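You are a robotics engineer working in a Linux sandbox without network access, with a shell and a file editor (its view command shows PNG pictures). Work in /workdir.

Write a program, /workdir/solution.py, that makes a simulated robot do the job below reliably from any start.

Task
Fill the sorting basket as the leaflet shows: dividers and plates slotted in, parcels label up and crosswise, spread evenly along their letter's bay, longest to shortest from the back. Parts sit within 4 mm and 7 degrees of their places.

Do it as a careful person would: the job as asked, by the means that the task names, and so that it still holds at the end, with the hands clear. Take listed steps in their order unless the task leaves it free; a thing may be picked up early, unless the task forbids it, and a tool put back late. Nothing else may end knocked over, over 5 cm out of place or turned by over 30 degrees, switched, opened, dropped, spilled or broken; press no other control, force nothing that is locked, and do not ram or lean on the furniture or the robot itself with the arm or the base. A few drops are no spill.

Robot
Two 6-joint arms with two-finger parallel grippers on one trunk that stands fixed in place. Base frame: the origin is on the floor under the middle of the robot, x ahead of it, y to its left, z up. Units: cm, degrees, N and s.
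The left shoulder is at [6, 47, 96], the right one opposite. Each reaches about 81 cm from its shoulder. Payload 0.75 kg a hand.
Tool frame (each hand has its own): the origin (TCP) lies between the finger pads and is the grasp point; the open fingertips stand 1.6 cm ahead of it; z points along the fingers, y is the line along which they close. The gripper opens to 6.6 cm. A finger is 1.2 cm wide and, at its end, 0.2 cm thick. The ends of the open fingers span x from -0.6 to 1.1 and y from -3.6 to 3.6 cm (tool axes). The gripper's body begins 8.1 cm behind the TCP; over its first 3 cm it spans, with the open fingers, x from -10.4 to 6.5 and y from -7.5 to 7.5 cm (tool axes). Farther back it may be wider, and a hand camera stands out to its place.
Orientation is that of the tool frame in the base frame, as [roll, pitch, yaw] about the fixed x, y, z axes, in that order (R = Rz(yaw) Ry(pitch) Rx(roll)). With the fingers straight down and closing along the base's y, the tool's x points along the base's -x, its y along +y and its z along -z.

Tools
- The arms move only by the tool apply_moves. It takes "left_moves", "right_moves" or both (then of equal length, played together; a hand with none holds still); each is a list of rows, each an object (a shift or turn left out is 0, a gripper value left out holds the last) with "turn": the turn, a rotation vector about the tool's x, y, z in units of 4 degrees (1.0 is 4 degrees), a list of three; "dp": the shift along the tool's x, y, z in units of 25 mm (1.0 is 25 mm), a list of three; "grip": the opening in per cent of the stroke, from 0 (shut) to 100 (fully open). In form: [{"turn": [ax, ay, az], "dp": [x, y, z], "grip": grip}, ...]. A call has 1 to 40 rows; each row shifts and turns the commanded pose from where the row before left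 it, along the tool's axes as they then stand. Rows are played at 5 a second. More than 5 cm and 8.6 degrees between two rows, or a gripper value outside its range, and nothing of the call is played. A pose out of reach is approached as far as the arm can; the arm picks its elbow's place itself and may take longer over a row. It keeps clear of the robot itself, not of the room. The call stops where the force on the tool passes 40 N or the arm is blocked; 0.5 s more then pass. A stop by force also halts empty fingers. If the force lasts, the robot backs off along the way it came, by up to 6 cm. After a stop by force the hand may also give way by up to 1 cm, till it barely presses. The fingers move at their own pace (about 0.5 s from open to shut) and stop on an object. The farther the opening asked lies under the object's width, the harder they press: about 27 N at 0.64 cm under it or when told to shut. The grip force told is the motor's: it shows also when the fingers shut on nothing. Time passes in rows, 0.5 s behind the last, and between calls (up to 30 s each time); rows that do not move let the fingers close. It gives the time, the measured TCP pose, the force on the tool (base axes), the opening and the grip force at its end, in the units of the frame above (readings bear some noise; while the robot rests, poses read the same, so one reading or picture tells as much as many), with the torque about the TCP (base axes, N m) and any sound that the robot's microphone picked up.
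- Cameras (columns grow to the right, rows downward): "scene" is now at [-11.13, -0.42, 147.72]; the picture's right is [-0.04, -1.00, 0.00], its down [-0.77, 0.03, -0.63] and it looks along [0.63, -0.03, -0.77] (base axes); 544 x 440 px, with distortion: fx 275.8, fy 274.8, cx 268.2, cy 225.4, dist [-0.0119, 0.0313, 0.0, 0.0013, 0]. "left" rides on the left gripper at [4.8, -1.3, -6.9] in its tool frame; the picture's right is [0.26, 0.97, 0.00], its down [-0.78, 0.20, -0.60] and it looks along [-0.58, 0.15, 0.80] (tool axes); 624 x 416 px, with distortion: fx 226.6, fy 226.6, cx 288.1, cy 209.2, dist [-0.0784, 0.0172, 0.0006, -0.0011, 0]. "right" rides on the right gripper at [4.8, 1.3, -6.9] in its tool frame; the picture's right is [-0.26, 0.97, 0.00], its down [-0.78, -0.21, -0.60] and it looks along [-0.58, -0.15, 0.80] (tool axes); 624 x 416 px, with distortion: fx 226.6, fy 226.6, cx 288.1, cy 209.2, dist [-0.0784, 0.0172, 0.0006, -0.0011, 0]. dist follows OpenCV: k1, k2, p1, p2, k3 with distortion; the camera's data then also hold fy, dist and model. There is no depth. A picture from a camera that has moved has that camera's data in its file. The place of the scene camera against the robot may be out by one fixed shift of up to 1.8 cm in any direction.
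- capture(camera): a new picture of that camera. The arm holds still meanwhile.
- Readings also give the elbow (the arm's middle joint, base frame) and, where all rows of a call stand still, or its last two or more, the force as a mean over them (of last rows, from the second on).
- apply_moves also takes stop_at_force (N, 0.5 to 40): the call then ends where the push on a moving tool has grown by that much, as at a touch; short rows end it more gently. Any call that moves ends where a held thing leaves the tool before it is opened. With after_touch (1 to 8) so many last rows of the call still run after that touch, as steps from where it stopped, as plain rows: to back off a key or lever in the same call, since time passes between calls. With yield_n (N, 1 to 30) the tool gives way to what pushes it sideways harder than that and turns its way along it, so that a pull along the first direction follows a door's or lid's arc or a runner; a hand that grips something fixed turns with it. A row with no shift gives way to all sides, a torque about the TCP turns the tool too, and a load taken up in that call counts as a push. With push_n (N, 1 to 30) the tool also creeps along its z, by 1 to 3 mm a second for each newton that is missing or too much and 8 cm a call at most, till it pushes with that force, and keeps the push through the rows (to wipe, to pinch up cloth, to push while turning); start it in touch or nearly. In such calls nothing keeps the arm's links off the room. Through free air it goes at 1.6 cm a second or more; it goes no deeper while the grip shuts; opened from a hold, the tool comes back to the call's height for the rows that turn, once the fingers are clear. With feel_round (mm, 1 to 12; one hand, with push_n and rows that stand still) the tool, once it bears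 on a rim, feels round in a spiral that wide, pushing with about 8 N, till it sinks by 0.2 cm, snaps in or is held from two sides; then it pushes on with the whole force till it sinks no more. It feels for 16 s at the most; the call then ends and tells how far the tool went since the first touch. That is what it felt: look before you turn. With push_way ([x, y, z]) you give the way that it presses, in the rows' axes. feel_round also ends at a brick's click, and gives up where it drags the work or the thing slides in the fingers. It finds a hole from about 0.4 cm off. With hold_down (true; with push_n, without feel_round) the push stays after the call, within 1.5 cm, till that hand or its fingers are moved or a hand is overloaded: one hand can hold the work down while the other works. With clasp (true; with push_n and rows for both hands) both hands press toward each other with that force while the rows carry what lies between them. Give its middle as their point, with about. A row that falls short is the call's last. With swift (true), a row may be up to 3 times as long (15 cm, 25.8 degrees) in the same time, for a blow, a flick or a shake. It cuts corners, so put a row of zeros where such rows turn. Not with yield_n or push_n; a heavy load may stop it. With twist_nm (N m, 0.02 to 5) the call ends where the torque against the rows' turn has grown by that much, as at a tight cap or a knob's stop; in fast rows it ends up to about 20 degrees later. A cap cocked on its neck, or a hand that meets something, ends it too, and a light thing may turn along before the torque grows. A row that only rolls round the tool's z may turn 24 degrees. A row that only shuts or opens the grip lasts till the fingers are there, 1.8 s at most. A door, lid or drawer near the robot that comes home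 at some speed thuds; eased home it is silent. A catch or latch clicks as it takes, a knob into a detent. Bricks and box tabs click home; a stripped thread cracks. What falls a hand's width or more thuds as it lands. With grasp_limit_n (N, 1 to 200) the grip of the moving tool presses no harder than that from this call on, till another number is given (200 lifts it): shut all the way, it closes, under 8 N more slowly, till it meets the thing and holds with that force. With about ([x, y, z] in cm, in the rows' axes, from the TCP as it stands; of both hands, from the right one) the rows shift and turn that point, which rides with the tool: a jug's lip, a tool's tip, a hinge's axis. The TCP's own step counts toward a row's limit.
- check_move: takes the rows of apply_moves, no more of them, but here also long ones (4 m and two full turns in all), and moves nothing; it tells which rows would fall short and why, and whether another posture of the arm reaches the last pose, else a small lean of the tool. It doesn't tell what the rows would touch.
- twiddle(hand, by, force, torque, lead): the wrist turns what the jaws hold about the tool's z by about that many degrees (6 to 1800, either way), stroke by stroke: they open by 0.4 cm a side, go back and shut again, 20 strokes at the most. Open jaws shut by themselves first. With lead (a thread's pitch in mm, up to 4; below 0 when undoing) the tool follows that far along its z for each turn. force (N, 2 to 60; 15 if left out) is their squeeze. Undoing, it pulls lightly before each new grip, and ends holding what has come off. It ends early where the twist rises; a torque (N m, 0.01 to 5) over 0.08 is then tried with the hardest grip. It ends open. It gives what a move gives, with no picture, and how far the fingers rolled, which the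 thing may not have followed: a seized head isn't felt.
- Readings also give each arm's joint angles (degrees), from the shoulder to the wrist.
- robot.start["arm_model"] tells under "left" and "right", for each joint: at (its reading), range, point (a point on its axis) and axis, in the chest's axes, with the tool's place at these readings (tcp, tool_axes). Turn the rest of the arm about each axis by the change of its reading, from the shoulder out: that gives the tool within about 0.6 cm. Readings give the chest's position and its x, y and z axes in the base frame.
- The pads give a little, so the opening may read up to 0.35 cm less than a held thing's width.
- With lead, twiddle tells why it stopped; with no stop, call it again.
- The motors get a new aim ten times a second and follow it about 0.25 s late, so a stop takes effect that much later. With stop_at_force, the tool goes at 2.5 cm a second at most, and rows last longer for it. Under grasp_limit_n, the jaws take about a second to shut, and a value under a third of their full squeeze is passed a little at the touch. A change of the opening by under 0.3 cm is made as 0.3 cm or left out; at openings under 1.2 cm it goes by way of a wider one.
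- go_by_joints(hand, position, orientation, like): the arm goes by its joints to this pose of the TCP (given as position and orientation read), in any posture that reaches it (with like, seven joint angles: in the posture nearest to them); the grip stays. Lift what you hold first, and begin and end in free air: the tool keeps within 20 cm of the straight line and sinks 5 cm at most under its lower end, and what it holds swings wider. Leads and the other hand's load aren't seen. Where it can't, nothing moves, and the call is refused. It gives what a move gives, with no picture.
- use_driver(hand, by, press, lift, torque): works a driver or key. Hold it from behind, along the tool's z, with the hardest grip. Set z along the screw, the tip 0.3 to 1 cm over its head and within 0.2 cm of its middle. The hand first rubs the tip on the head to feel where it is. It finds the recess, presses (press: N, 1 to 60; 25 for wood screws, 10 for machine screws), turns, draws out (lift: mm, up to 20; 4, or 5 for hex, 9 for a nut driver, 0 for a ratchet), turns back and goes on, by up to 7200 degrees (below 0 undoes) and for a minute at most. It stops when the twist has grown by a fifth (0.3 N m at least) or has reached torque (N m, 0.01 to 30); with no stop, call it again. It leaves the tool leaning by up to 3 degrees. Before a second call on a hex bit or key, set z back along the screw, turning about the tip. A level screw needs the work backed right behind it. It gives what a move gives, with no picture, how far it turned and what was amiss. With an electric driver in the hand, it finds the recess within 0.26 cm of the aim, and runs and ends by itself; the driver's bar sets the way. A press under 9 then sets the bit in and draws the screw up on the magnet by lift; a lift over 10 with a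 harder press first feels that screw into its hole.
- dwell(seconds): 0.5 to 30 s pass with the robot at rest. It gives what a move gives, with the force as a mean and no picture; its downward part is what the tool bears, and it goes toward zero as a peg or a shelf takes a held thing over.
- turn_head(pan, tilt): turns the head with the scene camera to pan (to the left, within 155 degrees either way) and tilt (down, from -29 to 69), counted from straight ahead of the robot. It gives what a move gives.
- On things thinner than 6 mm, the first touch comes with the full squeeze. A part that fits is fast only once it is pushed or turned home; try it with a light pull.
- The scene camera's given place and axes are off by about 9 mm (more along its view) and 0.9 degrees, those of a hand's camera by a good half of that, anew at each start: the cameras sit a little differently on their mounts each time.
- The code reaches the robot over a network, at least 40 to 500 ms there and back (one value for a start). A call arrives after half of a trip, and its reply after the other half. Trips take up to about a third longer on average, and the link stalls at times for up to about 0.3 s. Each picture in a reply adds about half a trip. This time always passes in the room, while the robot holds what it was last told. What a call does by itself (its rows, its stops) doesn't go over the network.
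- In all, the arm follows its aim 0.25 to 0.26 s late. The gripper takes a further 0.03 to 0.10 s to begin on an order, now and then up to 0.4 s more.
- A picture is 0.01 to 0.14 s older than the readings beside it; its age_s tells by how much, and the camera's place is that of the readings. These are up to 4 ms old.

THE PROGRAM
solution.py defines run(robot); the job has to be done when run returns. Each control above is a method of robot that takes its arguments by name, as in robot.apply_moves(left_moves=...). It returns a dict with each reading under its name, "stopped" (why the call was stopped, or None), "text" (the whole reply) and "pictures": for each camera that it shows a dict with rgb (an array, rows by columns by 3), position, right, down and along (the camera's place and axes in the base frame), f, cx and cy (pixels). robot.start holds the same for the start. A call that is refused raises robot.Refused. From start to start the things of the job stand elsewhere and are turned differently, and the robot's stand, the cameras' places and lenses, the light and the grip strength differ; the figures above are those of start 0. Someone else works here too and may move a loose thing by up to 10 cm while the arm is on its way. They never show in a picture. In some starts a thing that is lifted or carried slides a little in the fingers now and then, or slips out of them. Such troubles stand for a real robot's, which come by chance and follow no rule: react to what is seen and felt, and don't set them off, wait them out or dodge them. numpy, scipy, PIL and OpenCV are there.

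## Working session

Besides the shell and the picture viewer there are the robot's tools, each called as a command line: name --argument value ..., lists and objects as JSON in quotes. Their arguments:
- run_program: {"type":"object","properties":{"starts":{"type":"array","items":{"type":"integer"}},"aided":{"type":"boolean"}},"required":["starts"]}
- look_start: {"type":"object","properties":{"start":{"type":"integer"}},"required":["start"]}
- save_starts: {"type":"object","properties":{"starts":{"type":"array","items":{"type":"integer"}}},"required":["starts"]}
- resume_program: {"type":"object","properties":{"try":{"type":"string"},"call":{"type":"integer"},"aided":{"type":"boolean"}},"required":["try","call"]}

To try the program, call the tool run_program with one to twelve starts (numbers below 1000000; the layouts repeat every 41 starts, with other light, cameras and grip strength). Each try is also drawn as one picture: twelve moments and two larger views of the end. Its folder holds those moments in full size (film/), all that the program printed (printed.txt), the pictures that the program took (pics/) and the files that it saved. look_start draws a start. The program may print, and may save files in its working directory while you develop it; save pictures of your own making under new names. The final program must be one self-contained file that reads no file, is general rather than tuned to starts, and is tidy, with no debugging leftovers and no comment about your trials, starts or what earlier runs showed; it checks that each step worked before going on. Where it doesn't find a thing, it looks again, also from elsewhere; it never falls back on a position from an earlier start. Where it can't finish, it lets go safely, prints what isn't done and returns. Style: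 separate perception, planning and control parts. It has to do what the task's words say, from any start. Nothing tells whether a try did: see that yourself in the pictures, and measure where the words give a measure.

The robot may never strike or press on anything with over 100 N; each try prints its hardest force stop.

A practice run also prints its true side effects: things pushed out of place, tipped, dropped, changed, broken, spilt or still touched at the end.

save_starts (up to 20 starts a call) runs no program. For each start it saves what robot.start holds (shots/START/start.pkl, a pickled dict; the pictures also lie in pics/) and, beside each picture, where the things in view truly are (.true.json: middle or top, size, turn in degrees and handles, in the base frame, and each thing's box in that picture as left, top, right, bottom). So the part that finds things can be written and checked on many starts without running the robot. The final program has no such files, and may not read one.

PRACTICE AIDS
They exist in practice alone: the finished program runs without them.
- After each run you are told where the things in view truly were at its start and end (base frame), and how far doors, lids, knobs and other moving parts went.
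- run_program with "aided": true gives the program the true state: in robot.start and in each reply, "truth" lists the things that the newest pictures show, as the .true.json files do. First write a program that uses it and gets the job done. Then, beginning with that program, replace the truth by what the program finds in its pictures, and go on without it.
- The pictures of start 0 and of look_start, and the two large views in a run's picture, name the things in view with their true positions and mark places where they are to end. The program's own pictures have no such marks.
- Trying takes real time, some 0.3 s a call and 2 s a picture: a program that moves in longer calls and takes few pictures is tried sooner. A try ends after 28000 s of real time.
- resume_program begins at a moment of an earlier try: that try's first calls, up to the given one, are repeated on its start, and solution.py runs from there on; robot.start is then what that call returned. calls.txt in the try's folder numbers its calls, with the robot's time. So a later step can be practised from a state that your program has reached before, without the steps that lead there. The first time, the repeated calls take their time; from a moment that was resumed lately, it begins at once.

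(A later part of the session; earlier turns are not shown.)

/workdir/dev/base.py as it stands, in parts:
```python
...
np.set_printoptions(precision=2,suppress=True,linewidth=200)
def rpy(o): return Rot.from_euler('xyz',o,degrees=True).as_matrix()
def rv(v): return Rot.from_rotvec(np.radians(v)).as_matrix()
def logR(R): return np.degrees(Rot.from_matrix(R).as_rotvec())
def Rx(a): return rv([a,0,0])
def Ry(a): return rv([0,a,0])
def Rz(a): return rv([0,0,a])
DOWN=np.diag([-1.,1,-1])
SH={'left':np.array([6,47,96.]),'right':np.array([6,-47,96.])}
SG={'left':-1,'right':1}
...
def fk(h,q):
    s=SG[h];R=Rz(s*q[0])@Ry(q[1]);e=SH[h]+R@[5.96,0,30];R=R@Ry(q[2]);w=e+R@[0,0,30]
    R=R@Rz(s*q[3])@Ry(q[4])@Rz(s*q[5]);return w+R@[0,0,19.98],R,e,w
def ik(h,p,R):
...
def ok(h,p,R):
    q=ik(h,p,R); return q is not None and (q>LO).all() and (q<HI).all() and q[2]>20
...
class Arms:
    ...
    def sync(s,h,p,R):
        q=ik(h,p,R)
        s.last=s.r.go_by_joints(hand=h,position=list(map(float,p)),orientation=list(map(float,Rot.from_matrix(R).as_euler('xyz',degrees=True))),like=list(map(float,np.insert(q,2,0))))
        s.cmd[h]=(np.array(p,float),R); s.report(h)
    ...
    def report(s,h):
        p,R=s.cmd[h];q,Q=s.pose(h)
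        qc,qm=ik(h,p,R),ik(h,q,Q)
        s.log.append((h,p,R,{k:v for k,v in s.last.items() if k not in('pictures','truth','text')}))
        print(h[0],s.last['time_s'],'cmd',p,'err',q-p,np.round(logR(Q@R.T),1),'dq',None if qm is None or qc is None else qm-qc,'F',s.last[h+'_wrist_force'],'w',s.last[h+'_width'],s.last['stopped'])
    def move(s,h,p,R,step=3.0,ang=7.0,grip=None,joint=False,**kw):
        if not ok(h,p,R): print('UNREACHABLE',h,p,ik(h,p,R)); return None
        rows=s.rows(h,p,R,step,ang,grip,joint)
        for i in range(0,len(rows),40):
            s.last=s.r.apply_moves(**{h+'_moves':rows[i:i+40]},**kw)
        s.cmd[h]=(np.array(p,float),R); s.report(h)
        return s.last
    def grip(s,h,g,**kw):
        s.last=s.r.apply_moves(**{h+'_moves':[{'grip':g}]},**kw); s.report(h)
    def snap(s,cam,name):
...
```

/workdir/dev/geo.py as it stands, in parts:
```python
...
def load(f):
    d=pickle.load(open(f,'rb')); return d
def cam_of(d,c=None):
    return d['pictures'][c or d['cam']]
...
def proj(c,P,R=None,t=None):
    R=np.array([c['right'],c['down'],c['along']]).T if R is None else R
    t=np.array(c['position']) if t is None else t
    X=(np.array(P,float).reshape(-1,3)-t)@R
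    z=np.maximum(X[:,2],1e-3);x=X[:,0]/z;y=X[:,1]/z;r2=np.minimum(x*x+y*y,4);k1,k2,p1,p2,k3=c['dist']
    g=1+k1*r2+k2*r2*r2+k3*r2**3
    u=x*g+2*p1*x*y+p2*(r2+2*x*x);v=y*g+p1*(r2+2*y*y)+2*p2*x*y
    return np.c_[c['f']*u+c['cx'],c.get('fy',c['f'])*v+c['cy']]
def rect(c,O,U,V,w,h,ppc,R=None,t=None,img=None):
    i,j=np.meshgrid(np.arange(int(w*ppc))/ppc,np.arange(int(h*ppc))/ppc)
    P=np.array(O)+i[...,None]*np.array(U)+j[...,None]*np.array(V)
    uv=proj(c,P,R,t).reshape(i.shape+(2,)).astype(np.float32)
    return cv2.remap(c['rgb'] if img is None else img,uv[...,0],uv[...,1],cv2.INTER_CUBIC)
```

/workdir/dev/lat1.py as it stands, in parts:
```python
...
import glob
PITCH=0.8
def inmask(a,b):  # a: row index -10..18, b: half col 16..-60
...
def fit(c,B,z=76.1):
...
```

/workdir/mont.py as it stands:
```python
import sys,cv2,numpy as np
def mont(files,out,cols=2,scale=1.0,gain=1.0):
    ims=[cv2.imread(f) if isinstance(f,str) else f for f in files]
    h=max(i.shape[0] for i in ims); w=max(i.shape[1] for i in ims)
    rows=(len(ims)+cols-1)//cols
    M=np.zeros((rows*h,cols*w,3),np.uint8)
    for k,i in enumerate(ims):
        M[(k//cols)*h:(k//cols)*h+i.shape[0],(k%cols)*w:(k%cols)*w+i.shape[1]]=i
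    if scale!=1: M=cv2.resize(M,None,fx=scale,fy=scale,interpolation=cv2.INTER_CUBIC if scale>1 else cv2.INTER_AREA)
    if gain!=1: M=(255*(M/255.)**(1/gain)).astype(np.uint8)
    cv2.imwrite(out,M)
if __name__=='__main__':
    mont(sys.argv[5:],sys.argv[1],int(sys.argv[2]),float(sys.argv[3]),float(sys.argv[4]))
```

View /workdir/tmp/m.png

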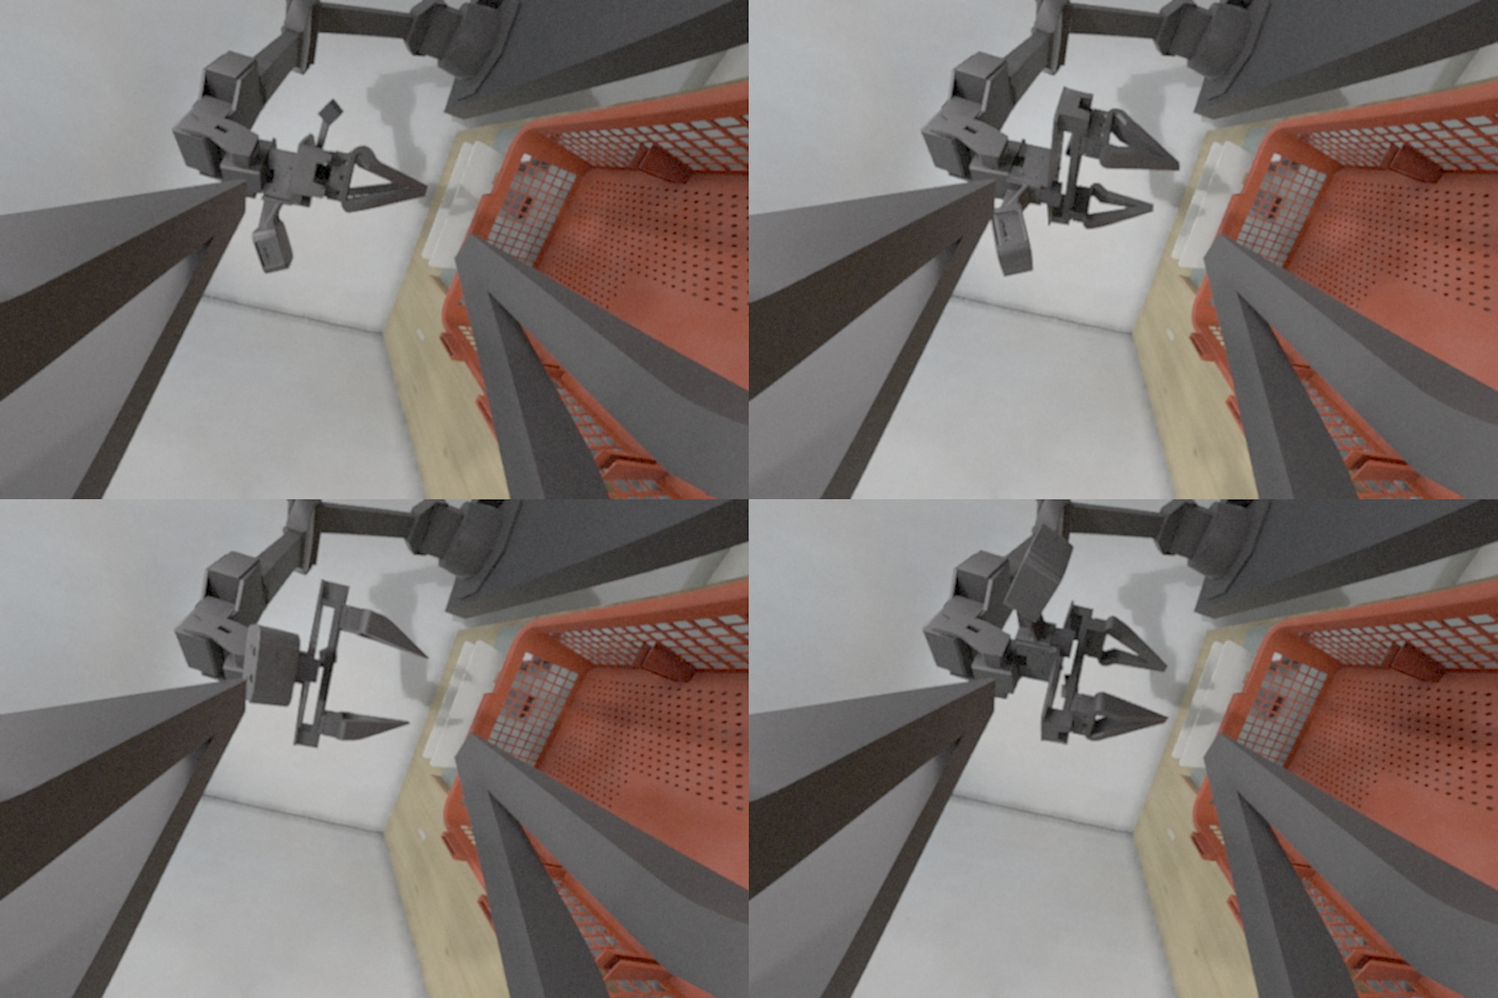

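```bash
cd /workdir
python3 - <<'E'
import re
s=open('dev/base.py').read()
s=s.replace("print(h[0],s.last['time_s']","LOG(h[0],s.last['time_s']").replace("print('UNREACHABLE'","LOG('UNREACHABLE'")
s=s.replace("def rpy(o)","def LOG(*a):\n    with open('log.txt','a') as f: print(*a,file=f)\ndef rpy(o)",1)
open('dev/base.py','w').write(s)
E
cat > dev/e3.py <<'E'
def run(robot):
    A=Arms(robot); rng=np.random.default_rng(1)
    B=np.array([41.2,1.0,0])
    A.sync('right',[35,-42,105],DOWN)
    A.sync('left',[35,20,105],DOWN)
    k=0
    for h in('left','right'):
        s=1 if h=='left' else -1
        n=0
        while n<22:
            az=rng.uniform(0,360);t=rng.uniform(0,45);yaw=rng.uniform(-150,120)
            R=Rz(az)@Ry(-t)@Rz(s*yaw-az)@DOWN
            look=R@np.array([-.2,0,1]);look/=np.linalg.norm(look)
            tgt=B+[rng.uniform(-4,4),rng.uniform(-6,6),76]
            p=tgt+look*(rng.uniform(96,104)-76)/look[2]
            q=ik(h,p,R)
            if look[2]>-.6 or not ok(h,p,R) or abs(q[3])>100 or q[4]<25 or p[0]<30: continue
            if (p+R@[-10.4,0,-10])[2]<95: continue
            up=fk(h,ik(h,*A.cmd[h])+[0,-6,0,0,0,0]);A.move(h,up[0],up[1],joint=True)
            up=fk(h,q+[0,-6,0,0,0,0]);A.move(h,up[0],up[1],joint=True,step=4,ang=8)
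            A.move(h,p,R,joint=True); A.snap(h,f'k{k:02d}'); k+=1; n+=1
        q=ik(h,B+[0,s*6,95],DOWN)
        for sg in(1,-1,1):
            for d in(5*sg,0):
                x=fk(h,q+np.array([1,-.7,1,1,1,1])*d); A.move(h,x[0],x[1],joint=True)
            A.snap(h,f'k{k:02d}'); k+=1
        A.move(h,B+[0,s*6,103],DOWN)
        for g in(60,30,0,100):
            A.grip(h,g); A.grip(h,g); A.snap(h,f'f{h[0]}{g:03d}')
        A.move(h,[35,s*42,105],DOWN)
    p=np.array([38,-7,100.])
    A.move('right',p,DOWN)
    A.move('left',[38,11,107],Rx(-90)@DOWN@Ry(10))
    for j,yaw in enumerate(range(-120,211,30)):
        A.move('right',p,Rz(yaw)@DOWN,joint=True); A.snap('left',f'g{j:02d}')
    A.move('right',p,Rz(90)@DOWN,joint=True)
    A.move('left',[38,3,99.5],Rx(-90)@DOWN@Ry(-5))
    for j,(yaw,g) in enumerate([(90,100),(90,50),(90,0),(45,0),(0,0)]):
        A.move('right',p,Rz(yaw)@DOWN,grip=g); A.grip('right',g); A.snap('left',f'h{j:02d}')
    A.move('left',[38,15,105],Rx(-90)@DOWN); A.move('left',[35,42,105],DOWN)
    # slide test: closed fingers inside the back wall... pull on the front wall
    A.move('right',[36,0,100],DOWN); A.move('right',[33,0,84],DOWN); A.snap('right','p0')
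    for x in(30,28,26,25): A.move('right',[x,0,84],DOWN,step=1)
    A.move('right',[32,0,85],DOWN);A.move('right',[36,0,100],DOWN); A.snap('right','p1')
    pickle.dump(A.log,open('log.pkl','wb'))
E
cat dev/base.py dev/e3.py > solution.py
```

```text
(no output)
```

run_program --starts '[31]' --aided true

```text
start 31: the program ran to its end; ended at 438 s after 276 calls; force stops 0; side effects: none; picture: runs/006_start31/film.png
truly, at the start (base frame, cm): basket divider middle [40.0, -35.0, 79.7], turned -90.0 degrees; basket divider middle [40.0, -40.2, 79.7], turned -90.0 degrees; blue letter plate middle [45.0, -26.5, 78.5], turned -90.0 degrees; green letter plate middle [54.0, -26.5, 78.5], turned -90.0 degrees; yellow letter plate middle [49.5, -26.5, 78.5], turned -90.0 degrees; thick parcel middle [43.5, 41.8, 77.8], turned 93.0 degrees; flat parcel middle [35.5, -27.0, 76.7], turned -98.0 degrees; roll parcel middle [26.5, 27.5, 77.0], turned -78.0 degrees; tiny parcel middle [49.8, 39.4, 76.7], turned -65.0 degrees; long parcel middle [26.5, 38.5, 77.3], turned -95.0 degrees; short parcel middle [44.2, 27.8, 77.1], turned -86.0 degrees; slim parcel middle [34.6, 42.6, 76.8], turned -174.0 degrees; wide parcel middle [26.5, -27.0, 77.1], turned -83.0 degrees; square parcel middle [35.3, 28.5, 77.4], turned -94.0 degrees; stubby parcel middle [61.7, 14.2, 76.4], turned -50.0 degrees; sorting basket middle [41.2, 1.0, 82.2], turned -90.0 degrees
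truly, at the end (base frame, cm): basket divider middle [40.0, -35.0, 79.7], turned -90.0 degrees; basket divider middle [40.0, -40.2, 79.7], turned -90.0 degrees; blue letter plate middle [45.0, -26.5, 78.5], turned -90.0 degrees; green letter plate middle [54.0, -26.5, 78.5], turned -90.0 degrees; yellow letter plate middle [49.5, -26.5, 78.5], turned -90.0 degrees; thick parcel middle [43.5, 41.8, 77.8], turned 93.0 degrees; flat parcel middle [35.5, -27.0, 76.7], turned -98.0 degrees; roll parcel middle [26.5, 27.5, 77.0], turned -78.0 degrees; tiny parcel middle [49.8, 39.4, 76.7], turned -65.0 degrees; long parcel middle [26.5, 38.5, 77.3], turned -95.0 degrees; short parcel middle [44.2, 27.8, 77.1], turned -86.0 degrees; slim parcel middle [34.6, 42.6, 76.8], turned -174.0 degrees; wide parcel middle [26.5, -27.0, 77.1], turned -83.0 degrees; square parcel middle [35.3, 28.5, 77.4], turned -94.0 degrees; sorting basket middle [37.9, 0.8, 82.2], turned -91.0 degrees; parcel kit board middle [40.0, 1.0, 76.9], turned -90.0 degrees
```

```bash
cd /workdir; tail -9 runs/006_start31/log.txt | cut -c1-200; sed -i 's/^PITCH=0.8/PITCH=0.78/' dev/lat1.py; cat > dev/kfit2.py <<'E'
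import sys; sys.path.insert(0,'dev')
from lat1 import *
from scipy.optimize import least_squares
MT={'left':np.array([4.8,-1.3,-6.95]),'right':np.array([4.75,1.25,-6.9])}
def MRof(h):
    s=1 if h=='left' else -1
    M=np.array([[.258*s,-.777,-.575],[.966,.206*s,.153*s],[0,-.595,.804]]);U,_,W=np.linalg.svd(M);return U@W
MR={h:MRof(h) for h in MT}
def torques(h,q):
    # gravity moments (kg cm) about each joint from nominal link masses
    s=SG[h];R1=Rz(s*q[0]);R2=R1@Ry(q[1]);e=SH[h]+R2@[5.96,0,30];R3=R2@Ry(q[2]);w=e+R3@[0,0,30];R4=R3@Rz(s*q[3]);R5=R4@Ry(q[4]);R6=R5@Rz(s*q[5])
    m=[(.8,SH[h]+R2@[1.6,0,21],1),(.79,e+R3@[0,0,10.6],2),(.32,e+R3@[0,0,25.2],3),(.41,w+R5@[0,0,4.6],4),(.7,w+R6@[-2,0,9.5],5)]
    ax=[s*R1[:,2],R1[:,1],R1[:,1],s*R3[:,2],R4[:,1],s*R5[:,2]];o=[SH[h],SH[h],e,w,w,w]
    return np.array([sum(mm*np.cross(c-o[i],[0,0,-1])@ax[i] for mm,c,k in m if k>=i) for i in range(6)])
def qof(d,h): return ik(h,np.array(d[h+'_position']),rpy(d[h+'_orientation']))
def campose(h,q,y,tau=0):
    p,Q,_,_=fk(h,q+y[:6]+tau);return Q@MR[h]@rv(y[9:12]),p+Q@(MT[h]+y[6:9])
if __name__=='__main__':
    Y={'left':np.array([-1.56,-0.18,0.41,3.69,-0.39,-1.2,-0.59,-0.04,1.74,-0.36,-0.12,0.31]),'right':np.array([-1.27,0.46,-0.73,2.54,0.79,-1.75,-1.09,0.29,0.79,0.14,0.27,-0.4])}
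    D=[]
    for f in sorted(glob.glob('runs/005_start31/b*.pkl')+glob.glob('runs/006_start31/k*.pkl')):
        d=load(f);h=d['cam'];c=cam_of(d);q=qof(d,h);R,t=campose(h,q,Y[h])
        try: r=fit(dict(c,right=R[:,0],down=R[:,1],along=R[:,2],position=t),np.array([41.4,1.]),76.0)
        except Exception as e: r=None
        if r is None or r[2]<200 or r[3]-r[4]<3: print(f[-7:],'skip');continue
        D.append((h,q,r[0],r[1],f,torques(h,q),ik(h,*d['cmd'][h])))
    pickle.dump(D,open('tmp/D31.pkl','wb'))
E
python3 dev/kfit2.py | tr '\n' ' '; cat > dev/kfit3.py <<'E'
import sys; sys.path.insert(0,'dev')
from kfit2 import *
D=load('tmp/D31.pkl')
TS=np.array([1,60,30,5,5,1.])
def model(x,h,q,tau,qc):
    y=x[5+30*(h=='right'):][:30]
    return campose(h,q,y,y[12:18]*tau/TS+y[18:24]*np.tanh(tau/TS*20)+y[24:30]*(qc-q))
def res(x,w,verbose=False):
    out=[]
    for h,q,R,t,f,tau,qc in D:
        Rc,pc=model(x,h,q,tau,qc)
        Rb=Rz(x[3]);e=np.r_[Rb@t*(1+x[4]/100)+[41.2,1,75.9]+x[:3]-pc,logR(Rb@R@Rc.T)]
        if verbose: print(f[-7:-4],e,q.round(0),tau.round(0))
        out+=list(e/[.1,.1,.1,.2,.2,.2])
    for k in(0,1): out+=list(x[5+30*k:35+30*k]/np.r_[[2]*6,[1]*6,[w[0]]*6,[w[1]]*6,[w[2]]*6])
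    return np.r_[out,x[:5]/[2,.01,.2,.01,5]]
for w in((1e-4,1e-4,1e-4),(1,1e-4,1e-4),(1,1,1e-4),(1,1,1)):
    r=least_squares(res,np.zeros(65),args=(w,),x_scale='jac');e=r.fun[:6*len(D)].reshape(-1,6)*[.1,.1,.1,.2,.2,.2]
    np.set_printoptions(precision=3);print(w,'rms',np.sqrt((e**2).mean(0)),'max',abs(e).max(0),r.x[:5]);np.set_printoptions(precision=2)
    if w[1]==1: print(r.x[5:].reshape(10,6))
    pickle.dump(r.x,open('tmp/x31_%d.pkl'%sum(w),'wb'))
E
python3 dev/kfit3.py
```

```text
l 429.9 cmd [ 35.  42. 105.] err [-0.04  0.1  -0.76] [-0.1  1.   0. ] dq [-0.36  0.62  0.84  0.26 -0.5  -0.38] F [2.5, -0.2, -0.1] w 6.55 None
UNREACHABLE right [36, 0, 100] None
r 432.2 cmd [33.  0. 84.] err [-0.24 -0.42 -0.77] [-1.1  0.7 -0.2] dq [-0.02  0.5   0.6   0.07  0.2   0.15] F [-2.6, -4.8, 0.5] w 0.0 None
r 433.6 cmd [30.  0. 84.] err [-0.06 -0.41 -2.23] [-1.9  1.1 -0.2] dq [-0.19  2.6  -0.32  0.12 -0.08 -0.05] F [3.1, 6.1, -1.2] w 0.0 None
r 434.7 cmd [28.  0. 84.] err [ 0.53 -0.59 -2.05] [-1.9  0.9 -0.6] dq [-0.81  2.58 -0.58  0.    0.1  -0.23] F [3.9, 5.5, -1.7] w 0.0 None
r 435.7 cmd [26.  0. 84.] err [ 0.71 -0.63 -1.95] [-1.7  0.7 -1.2] dq [-1.01  2.34 -0.29 -0.02 -0.22  0.19] F [3.9, 5.8, -1.1] w 0.0 None
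r 436.5 cmd [25.  0. 84.] err [ 0.73 -0.66 -1.87] [-1.7  0.6 -1.2] dq [-1.02  2.19 -0.13 -0.08 -0.26  0.2 ] F [3.6, 6.8, -1.0] w 0.0 None
r 437.8 cmd [32.  0. 85.] err [ 0.1  -0.33 -0.82] [-0.7  0.3 -0.6] dq [-0.24  0.64  0.45 -0.07 -0.33  0.38] F [-2.5, -3.7, -1.1] w 0.0 None
UNREACHABLE right [36, 0, 100] None
b11.pkl skip b12.pkl skip b27.pkl skip k15.pkl skip k19.pkl skip k20.pkl skip k27.pkl skip k31.pkl skip k41.pkl skip (0.0001, 0.0001, 0.0001) rms [0.056 0.048 0.06  0.113 0.085 0.077] max [0.182 0.132 0.171 0.387 0.222 0.301] [-0.043 -0.006  0.432 -0.002 -0.005]
(1, 0.0001, 0.0001) rms [0.057 0.044 0.042 0.086 0.093 0.077] max [0.206 0.128 0.165 0.22  0.23  0.295] [-0.084 -0.003  0.452 -0.002  0.051]
(1, 1, 0.0001) rms [0.057 0.044 0.042 0.085 0.092 0.074] max [0.205 0.125 0.165 0.22  0.237 0.276] [-0.084 -0.003  0.455 -0.002  0.052]
[[-1.29 -1.16  0.67  3.66  0.05 -0.94]
 [-0.62 -0.14  1.79 -0.5  -0.14  0.22]
 [-0.    0.33 -0.12  0.26 -0.09  0.18]
 [-0.   -0.29  0.17 -0.03 -0.   -0.06]
 [ 0.    0.   -0.    0.    0.    0.  ]
 [-1.03 -0.08 -0.11  2.55  0.82 -1.66]
 [-1.12  0.17  0.6   0.01  0.22 -0.4 ]
 [-0.    0.02 -0.03 -0.02 -0.09  0.1 ]
 [ 0.   -0.02 -0.03 -0.01  0.01  0.01]
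 [-0.   -0.    0.    0.    0.    0.  ]]
(1, 1, 1) rms [0.057 0.042 0.042 0.086 0.092 0.072] max [0.195 0.123 0.146 0.236 0.241 0.262] [-0.083 -0.003  0.453 -0.002  0.058]
[[-1.3  -1.16  0.65  3.66  0.05 -0.95]
 [-0.62 -0.14  1.79 -0.5  -0.14  0.23]
 [-0.    0.33 -0.1   0.27 -0.09  0.19]
 [ 0.   -0.29  0.16 -0.03  0.   -0.07]
 [ 0.13  0.01  0.01  0.04  0.05  0.05]
 [-1.03 -0.09 -0.13  2.55  0.8  -1.67]
 [-1.12  0.17  0.59  0.01  0.22 -0.41]
 [-0.    0.04 -0.01 -0.   -0.09  0.1 ]
 [ 0.   -0.02 -0.03 -0.01  0.02  0.01]
 [-0.05  0.01  0.05  0.09  0.07  0.03]]
```

```bash
cd /workdir
cat > dev/fric.py <<'E'
import sys; sys.path.insert(0,'dev')
from kfit2 import *
import matplotlib; matplotlib.use('Agg'); import matplotlib.pyplot as plt
L=load('runs/006_start31/log.pkl')
fig,ax=plt.subplots(2,6,figsize=(18,7))
for k,h in enumerate(('left','right')):
    prev=None;X=[]
    for hh,p,R,r in L:
        if hh!=h: continue
        qc=ik(h,p,R);qm=qof(r,h)
        if qm is None: continue
        if prev is not None: X.append(np.r_[qm-qc,qc-prev,torques(h,qm)])
        prev=qc
    X=np.array(X)
    for i in range(6):
        m=abs(X[:,6+i])>3
        ax[k,i].scatter(X[m,12+i] if i not in(0,) else X[m,6+i],X[m,i],c=np.clip(X[m,6+i],-30,30),cmap='jet',s=14);ax[k,i].grid();ax[k,i].set_title(f'{h} q{i+1}')
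plt.tight_layout();plt.savefig('tmp/m.png',dpi=80)
E
python3 dev/fric.py 2>&1 | tail -1
```

```text
ModuleNotFoundError: No module named 'matplotlib'
```

```bash
cd /workdir; pip list 2>/dev/null | tr -s ' ' | tr '\n' ';'; cat > dev/fric.py <<'E'
import sys; sys.path.insert(0,'dev')
from kfit2 import *
L=load('runs/006_start31/log.pkl')
for k,h in enumerate(('left','right')):
    prev=None;X=[]
    for hh,p,R,r in L:
        if hh!=h: continue
        qc=ik(h,p,R);qm=qof(r,h)
        if qm is None: continue
        if prev is not None: X.append(np.r_[qm-qc,qc-prev,torques(h,qm),qm-np.delete(r[h+'_joint angles'],2)])
        prev=qc
    X=np.array(X);print('ik-joint reading',X[:,18:].mean(0),X[:,18:].std(0))
    for i in range(6):
        for lo,hi in((3,8),(8,400)):
            m=(abs(X[:,6+i])>lo)&(abs(X[:,6+i])<hi)
            if m.sum()<6: continue
            s=np.sign(X[m,6+i]);t=X[m,12+i]
            A=np.c_[np.ones(m.sum()),t,s,s*abs(t)];c=np.linalg.solve(A.T@A+1e-3*np.eye(4),A.T@X[m,i])
            print(h,i+1,(lo,hi),m.sum(),'tau',t.min().round(),t.max().round(),'c',np.round(c,3).tolist(),'rms',(A@c-X[m,i]).std().round(2),'up',X[m,i][s>0].mean().round(2),'dn',X[m,i][s<0].mean().round(2))
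E
python3 dev/fric.py 2>&1 | grep -v Warn
```

```text
ik-joint reading [ 0.   -0.02  0.02  0.   -0.01  0.04] [0.03 0.07 0.13 0.05 0.08 0.05]
left 1 (3, 8) 6 tau 0.0 0.0 c [-0.001, 0.0, -0.065, 0.0] rms 0.02 up -0.07 dn 0.06
left 1 (8, 400) 23 tau 0.0 0.0 c [0.019, 0.0, -0.036, 0.0] rms 0.15 up -0.02 dn 0.05
left 2 (3, 8) 53 tau 46.0 125.0 c [0.079, 0.01, 0.016, -0.009] rms 0.39 up 0.28 dn 1.94
left 2 (8, 400) 22 tau 46.0 121.0 c [-1.072, 0.022, -1.172, 0.003] rms 0.34 up 0.33 dn 1.59
left 3 (3, 8) 9 tau 42.0 52.0 c [7.705, -0.142, -5.115, 0.092] rms 0.25 up 0.16 dn 1.06
left 3 (8, 400) 20 tau 41.0 54.0 c [-3.88, 0.086, 4.533, -0.096] rms 0.62 up 0.14 dn 0.61
left 4 (3, 8) 7 tau -3.0 2.0 c [-0.116, -0.018, -0.031, -0.122] rms 0.04 up -0.29 dn 0.05
left 4 (8, 400) 21 tau -7.0 2.0 c [-0.172, 0.021, -0.266, -0.018] rms 0.16 up -0.6 dn 0.12
left 5 (3, 8) 8 tau -0.0 4.0 c [-0.196, 0.238, -0.347, 0.238] rms 0.2 up -0.39 dn 0.15
left 5 (8, 400) 24 tau -7.0 4.0 c [-0.18, 0.083, -0.066, 0.005] rms 0.37 up -0.19 dn -0.05
left 6 (3, 8) 7 tau -0.0 1.0 c [0.046, 0.483, -0.141, 0.236] rms 0.11 up -0.12 dn 0.22
left 6 (8, 400) 26 tau -1.0 1.0 c [0.075, -0.043, -0.181, -0.109] rms 0.2 up -0.17 dn 0.29
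ik-joint reading [-0.   -0.02  0.02 -0.   -0.02  0.05] [0.03 0.05 0.08 0.06 0.07 0.06]
right 1 (3, 8) 8 tau 0.0 0.0 c [-0.126, 0.0, -0.036, 0.0] rms 0.14 up -0.16 dn -0.09
right 1 (8, 400) 23 tau 0.0 0.0 c [0.015, 0.0, -0.099, 0.0] rms 0.22 up -0.08 dn 0.11
right 2 (3, 8) 54 tau 33.0 122.0 c [0.089, 0.012, -0.397, -0.005] rms 0.22 up 0.33 dn 1.95
right 2 (8, 400) 22 tau 33.0 118.0 c [0.408, 0.007, 0.06, -0.011] rms 0.25 up 0.15 dn 1.48
right 3 (3, 8) 10 tau 46.0 53.0 c [3.887, -0.064, -8.976, 0.166] rms 0.27 up -0.09 dn 1.11
right 3 (8, 400) 24 tau 48.0 54.0 c [2.669, -0.036, 2.853, -0.068] rms 0.51 up 0.12 dn 1.41
right 4 (3, 8) 6 tau -1.0 2.0 c [0.033, 0.137, -0.516, 0.364] rms 0.05 up -0.11 dn 0.25
right 4 (8, 400) 20 tau -6.0 3.0 c [0.023, 0.04, -0.229, -0.028] rms 0.22 up -0.36 dn 0.3
right 5 (3, 8) 11 tau -0.0 5.0 c [-0.598, 0.174, -0.118, -0.046] rms 0.36 up -0.51 dn -0.13
right 5 (8, 400) 20 tau -1.0 5.0 c [-0.444, 0.109, -0.401, 0.052] rms 0.3 up -0.61 dn 0.11
right 6 (3, 8) 6 tau -0.0 0.0 c [-0.158, 0.098, -0.169, 1.207] rms 0.19 up -0.25 dn -0.01
right 6 (8, 400) 41 tau -1.0 1.0 c [-0.041, 0.124, -0.245, 0.188] rms 0.28 up -0.22 dn 0.15
```

```bash
cd /workdir
cat > dev/carve.py <<'E'
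import sys; sys.path.insert(0,'dev'); sys.path.insert(0,'.')
from kfit2 import *
from mont import mont
x=load('tmp/x31_0.pkl');YL=x[5:17];YR=x[35:47]
def view(f):
    d=load(f);c=cam_of(d);R,t=campose('left',qof(d,'left'),YL);p,Q,_,_=fk('right',qof(d,'right')+YR[:6])
    return c,Q.T@R,Q.T@(t-p),d['right_width']
if __name__=='__main__':
    ims=[]
    for f,U,V in(('g04',[1,0,0],[0,0,1]),('g07',[0,1,0],[0,0,1]),('g01',[0,1,0],[0,0,1]),('g10',[1,0,0],[0,0,1])):
        c,R,t,w=view(f'runs/006_start31/{f}.pkl');print(f,t)
        O=-12*np.array(U)-20*np.array(V);im=rect(c,O,U,V,24,23,20,R,t)[:,:,::-1].copy();im=(255*(im/255.)**.6).astype(np.uint8)
        for i in range(0,24,2): cv2.line(im,(i*20,0),(i*20,500),(0,0,255) if i==12 else(0,200,0),1);cv2.line(im,(0,i*20),(500,i*20),(0,0,255) if i==20 else(0,200,0),1)
        ims.append(im)
    for f,U in(('h00',[0,1,0]),('h01',[0,1,0]),('h02',[0,1,0]),('h04',[1,0,0])):
        c,R,t,w=view(f'runs/006_start31/{f}.pkl');print(f,t,w)
        O=-6*np.array(U)-9*np.array(V);im=rect(c,O,U,V,12,11.5,40,R,t)[:,:,::-1].copy();im=(255*(im/255.)**.6).astype(np.uint8)
        for i in range(0,12): cv2.line(im,(i*40,0),(i*40,500),(0,0,255) if i==6 else(0,200,0),1);cv2.line(im,(0,i*40),(500,i*40),(0,0,255) if i==9 else(0,200,0),1)
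        ims.append(im)
    mont(ims,'tmp/m.png',4)
E
python3 dev/carve.py
```

```text
g04 [ 2.48 24.94 -9.45]
g07 [-24.93   2.56  -9.38]
g01 [24.9  -2.68 -9.5 ]
g10 [ -2.75 -24.84  -9.3 ]
h00 [-16.     3.26  -2.3 ] 6.58
h01 [-16.01   3.28  -2.24] 3.28
h02 [-16.03   3.28  -2.19] 0.0
h04 [ 3.3  16.05 -2.18] 0.0
```

View /workdir/tmp/m.png

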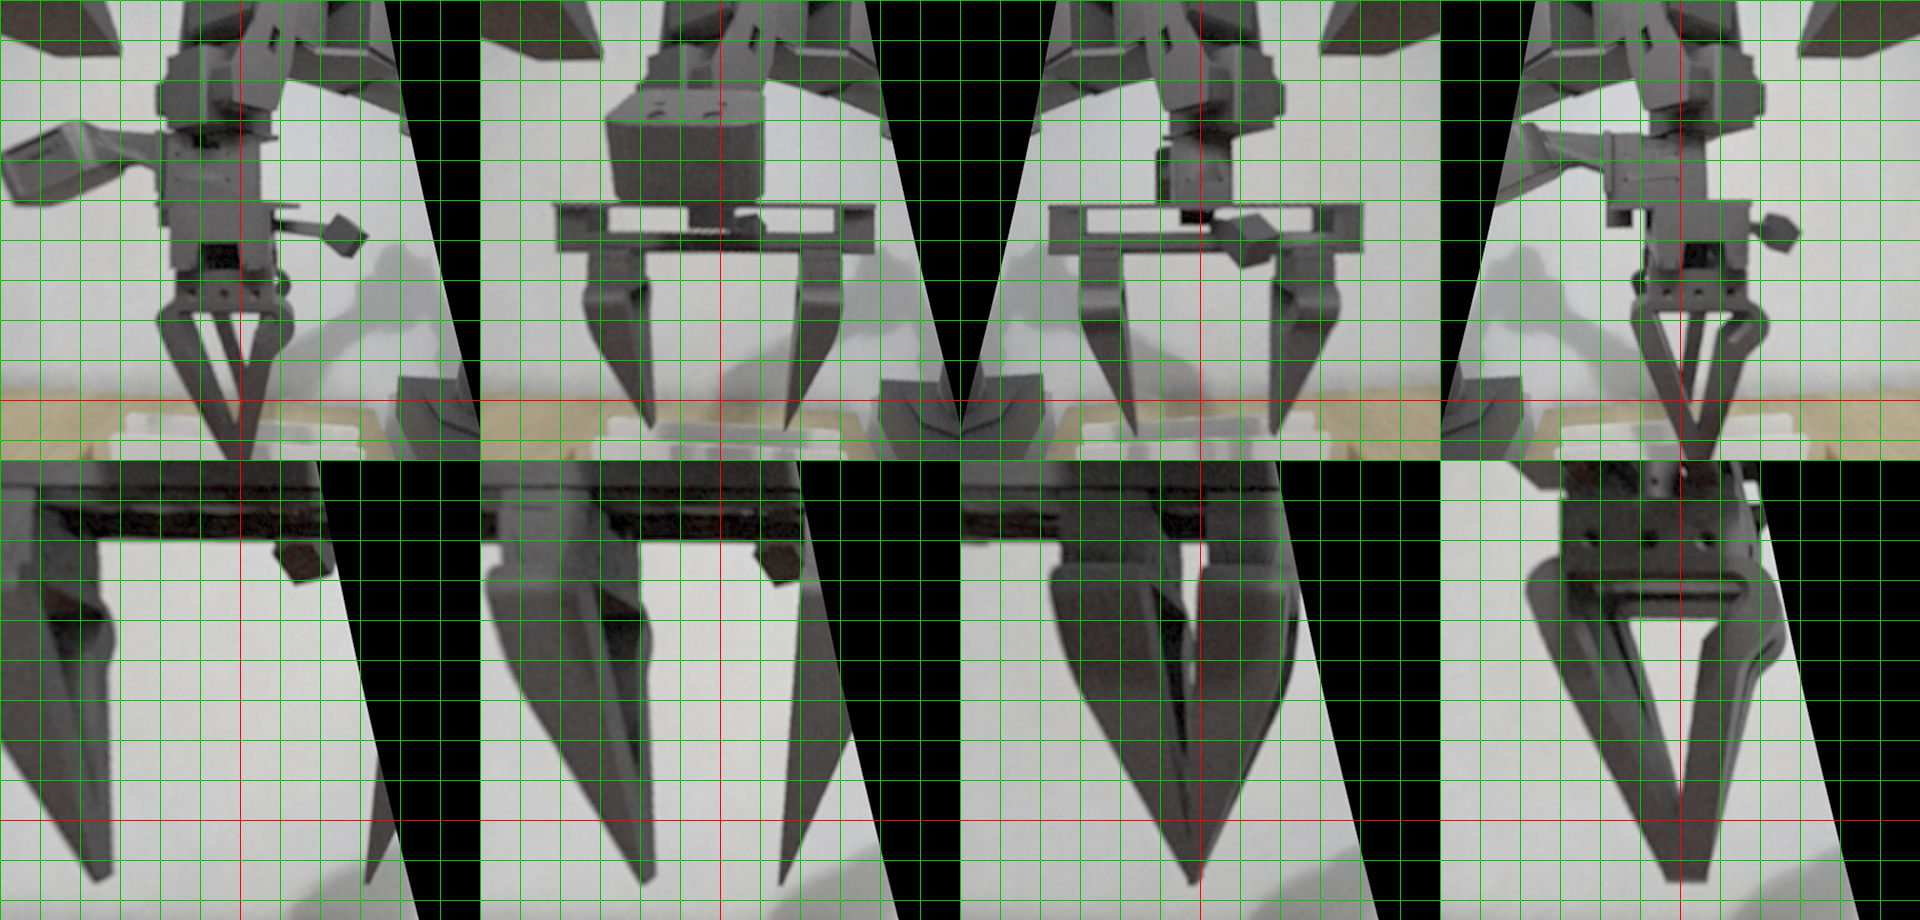

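```bash
cd /workdir; python3 - <<'E'
import sys; sys.path.insert(0,'dev')
from carve import *
xs=np.arange(-12,8,.1);ys=np.arange(-9,9,.1)
V=[view(f'runs/006_start31/g{j:02d}.pkl') for j in range(12)]
for z in [1.5,1,.5,0,-1,-2,-3,-4,-5,-6,-6.6,-7.2,-7.6,-8,-9,-10,-11,-12,-13,-14,-15]:
    X,Y=np.meshgrid(xs,ys,indexing='ij');P=np.c_[X.ravel(),Y.ravel(),np.full(X.size,z)];keep=np.ones(len(P),bool)
    for c,R,t,w in V:
        uv=proj(c,P,R,t);g=c['rgb'][...,1].astype(np.float32)
        v=ndi.map_coordinates(g,[uv[:,1],uv[:,0]],order=1,cval=0);keep&=v<(95 if z>0.7 else 115)
    M=keep.reshape(X.shape);lab,n=ndi.label(M);s=''
    for sl,i in zip(ndi.find_objects(lab),range(1,n+1)):
        if (lab==i).sum()>6: s+=' x[%.1f %.1f] y[%.1f %.1f] |'%(xs[sl[0].start],xs[sl[0].stop-1],ys[sl[1].start],ys[sl[1].stop-1])
    if z<-7.5:
        k=M[:,ys>5.5].any(1); 
        if k.any(): s+='  rail x %.1f %.1f'%(xs[k][0],xs[k][-1])
    print(z,s)
# leaflet
ims=[]
for n in ('leaf04','leaf05'):
    d=load(f'runs/005_start31/{n}.pkl');c=cam_of(d);R,t=campose('left',qof(d,'left'),YL)
    up=np.array([np.sin(np.radians(30)),0,np.cos(np.radians(30))])
    im=rect(c,np.array([63.8,24,75])+15*up,[0,-1,0],-up,14,15,60,R,t)[:,:,::-1];ims.append((255*(im/255.)**.55).astype(np.uint8))
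mont(ims,'tmp/m.png',2)
E
```

```text
1.5 
1  x[-0.5 0.8] y[-3.6 -3.3] | x[-0.3 1.0] y[3.3 3.7] |
0.5  x[-2.3 1.7] y[-1.1 1.6] | x[-2.0 -1.0] y[-2.6 -1.7] | x[-0.8 1.1] y[-3.9 -3.1] | x[-0.6 -0.2] y[-2.7 -1.6] | x[-0.6 1.2] y[3.1 4.0] | x[0.7 1.1] y[2.3 2.7] | x[1.4 2.3] y[-1.0 -0.6] | x[1.4 2.1] y[1.8 2.6] |
0  x[-2.6 -2.2] y[-1.3 -0.9] | x[-1.8 -1.4] y[-2.5 -2.0] | x[-1.6 0.7] y[-1.4 1.1] | x[-0.7 1.2] y[-4.1 -3.2] | x[-0.7 1.3] y[3.2 4.2] | x[0.8 1.2] y[2.4 3.3] |
-1  x[-1.3 -0.1] y[-4.6 -3.3] | x[-1.2 0.1] y[3.4 4.6] | x[0.1 1.6] y[-4.7 -3.3] | x[0.5 1.6] y[2.9 4.6] |
-2  x[-1.9 -0.3] y[3.6 5.1] | x[-1.7 -0.5] y[-4.9 -3.5] | x[0.4 1.9] y[-5.0 -3.6] | x[0.7 1.8] y[3.5 4.9] |
-3  x[-2.1 -0.9] y[-5.4 -3.6] | x[-2.1 -0.7] y[3.7 5.5] | x[0.6 2.0] y[-5.4 -3.7] | x[0.9 2.0] y[3.7 5.4] |
-4  x[-2.3 -1.1] y[-5.8 -3.7] | x[-2.3 -1.0] y[3.8 5.8] | x[0.8 2.3] y[-5.8 -3.8] | x[0.9 2.3] y[3.8 5.9] |
-5  x[-2.5 -1.4] y[-5.9 -3.8] | x[-2.4 -1.4] y[3.9 6.0] | x[1.5 2.5] y[-5.9 -3.9] | x[1.6 2.6] y[3.8 6.0] |
-6  x[-2.3 2.0] y[-6.4 -3.8] | x[-2.0 2.3] y[3.8 6.3] |
-6.6  x[-2.3 1.7] y[-6.2 -3.9] | x[-1.7 2.3] y[3.9 6.2] |
-7.2  x[-2.1 1.7] y[-6.4 -3.9] | x[-1.7 2.1] y[3.9 6.4] |
-7.6  x[-2.1 2.0] y[-7.6 7.6] | x[4.8 5.8] y[0.7 2.3] |  rail x -1.6 2.0
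-8  x[-2.1 2.0] y[-7.6 7.7] | x[3.0 4.4] y[-6.0 -1.7] | x[4.1 4.3] y[2.7 3.9] | x[4.3 6.1] y[-1.1 3.1] |  rail x -1.5 2.0
-9  x[-3.7 -2.4] y[-0.9 1.3] | x[-2.0 1.8] y[-7.6 -5.7] | x[-1.5 2.1] y[5.7 7.7] | x[1.6 2.9] y[-0.3 1.5] | x[2.8 3.0] y[1.7 2.0] | x[4.6 5.4] y[0.5 1.9] |  rail x -1.5 2.1
-10  x[-10.5 -9.5] y[-2.3 2.3] | x[-3.7 1.1] y[-2.2 2.0] |
-11  x[-11.0 -7.4] y[-2.1 2.3] | x[-3.9 1.0] y[-2.2 2.2] |
-12  x[-11.8 1.0] y[-2.2 2.3] |
-13  x[-9.4 1.6] y[-2.1 2.3] |
-14  x[-1.5 1.5] y[-1.6 2.1] |
-15  x[-2.0 2.0] y[-2.0 2.2] |
```

View /workdir/tmp/m.png

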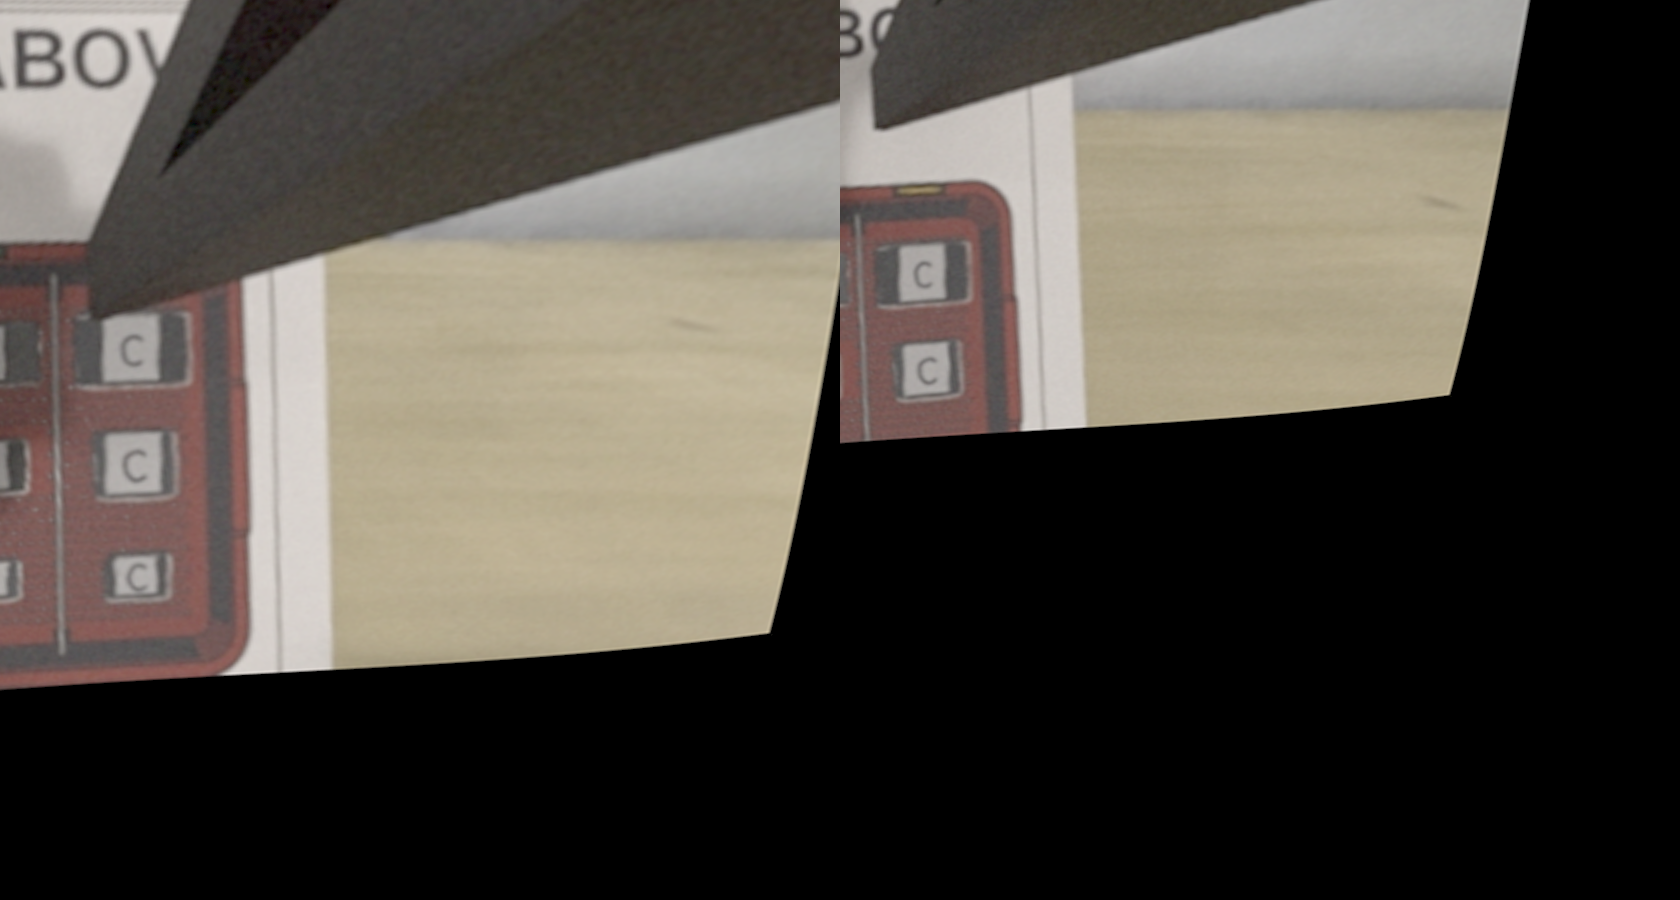

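```bash
cd /workdir
cat > dev/leaf.py <<'E'
import sys; sys.path.insert(0,'dev')
from carve import *
Vs=[]
for i in range(12):
    d=load(f'runs/005_start31/leaf{i:02d}.pkl');c=cam_of(d);Vs.append((c,)+campose('left',qof(d,'left'),YL))
sift=cv2.SIFT_create();F=[]
for c,R,t in Vs:
    g=cv2.resize(cv2.cvtColor(c['rgb'],cv2.COLOR_RGB2GRAY),None,fx=2,fy=2,interpolation=cv2.INTER_CUBIC);g=(255*(g/255.)**.5).astype(np.uint8)
    k,de=sift.detectAndCompute(g,None);F.append(((np.array([x.pt for x in k])+.5)/2-.5,de))
pts=[]
for i in range(12):
  for j in range(i):
    if np.linalg.norm(Vs[i][2]-Vs[j][2])<6: continue
    for a,b in cv2.BFMatcher().knnMatch(F[i][1],F[j][1],k=2):
        if a.distance<.7*b.distance:
            o=[(dict(c,right=R[:,0],down=R[:,1],along=R[:,2],position=t),uv) for (c,R,t),uv in((Vs[i],F[i][0][a.queryIdx]),(Vs[j],F[j][0][a.trainIdx]))]
            X=tri(o)
            if max(np.linalg.norm(proj(c,X)[0]-uv) for c,uv in o)<2 and 55<X[0]<90 and 10<X[1]<60: pts.append(X)
pts=np.array(pts);r=least_squares(lambda p:p[0]+p[1]*(pts[:,1]-25)+p[2]*(pts[:,2]-75)-pts[:,0],[63,0,.5],loss='cauchy',f_scale=.1);p=r.x;print(len(pts),p,np.degrees(np.arctan(p[1:])),np.median(abs(r.fun)))
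U=np.array([-p[1],-1,0]);U/=np.linalg.norm(U);n=np.array([1,-p[1],-p[2]]);up=np.cross(U,n);up/=np.linalg.norm(up);up*=np.sign(up[2])
O=np.array([p[0],25,75]);ims=[]
for i in(4,5,1,2):
    c,R,t=Vs[i];im=rect(c,O-U*3+12*up,U,-up,12,10,70,R,t)[:,:,::-1];ims.append((255*(im/255.)**.55).astype(np.uint8))
pickle.dump((ims,O,U,up),open('tmp/leaf.pkl','wb'))
mont(ims,'tmp/m.png',2)
E
python3 dev/leaf.py
```

```text
305 [65.96 -0.08  0.56] [-4.38 29.18] 0.36990391688375723
```

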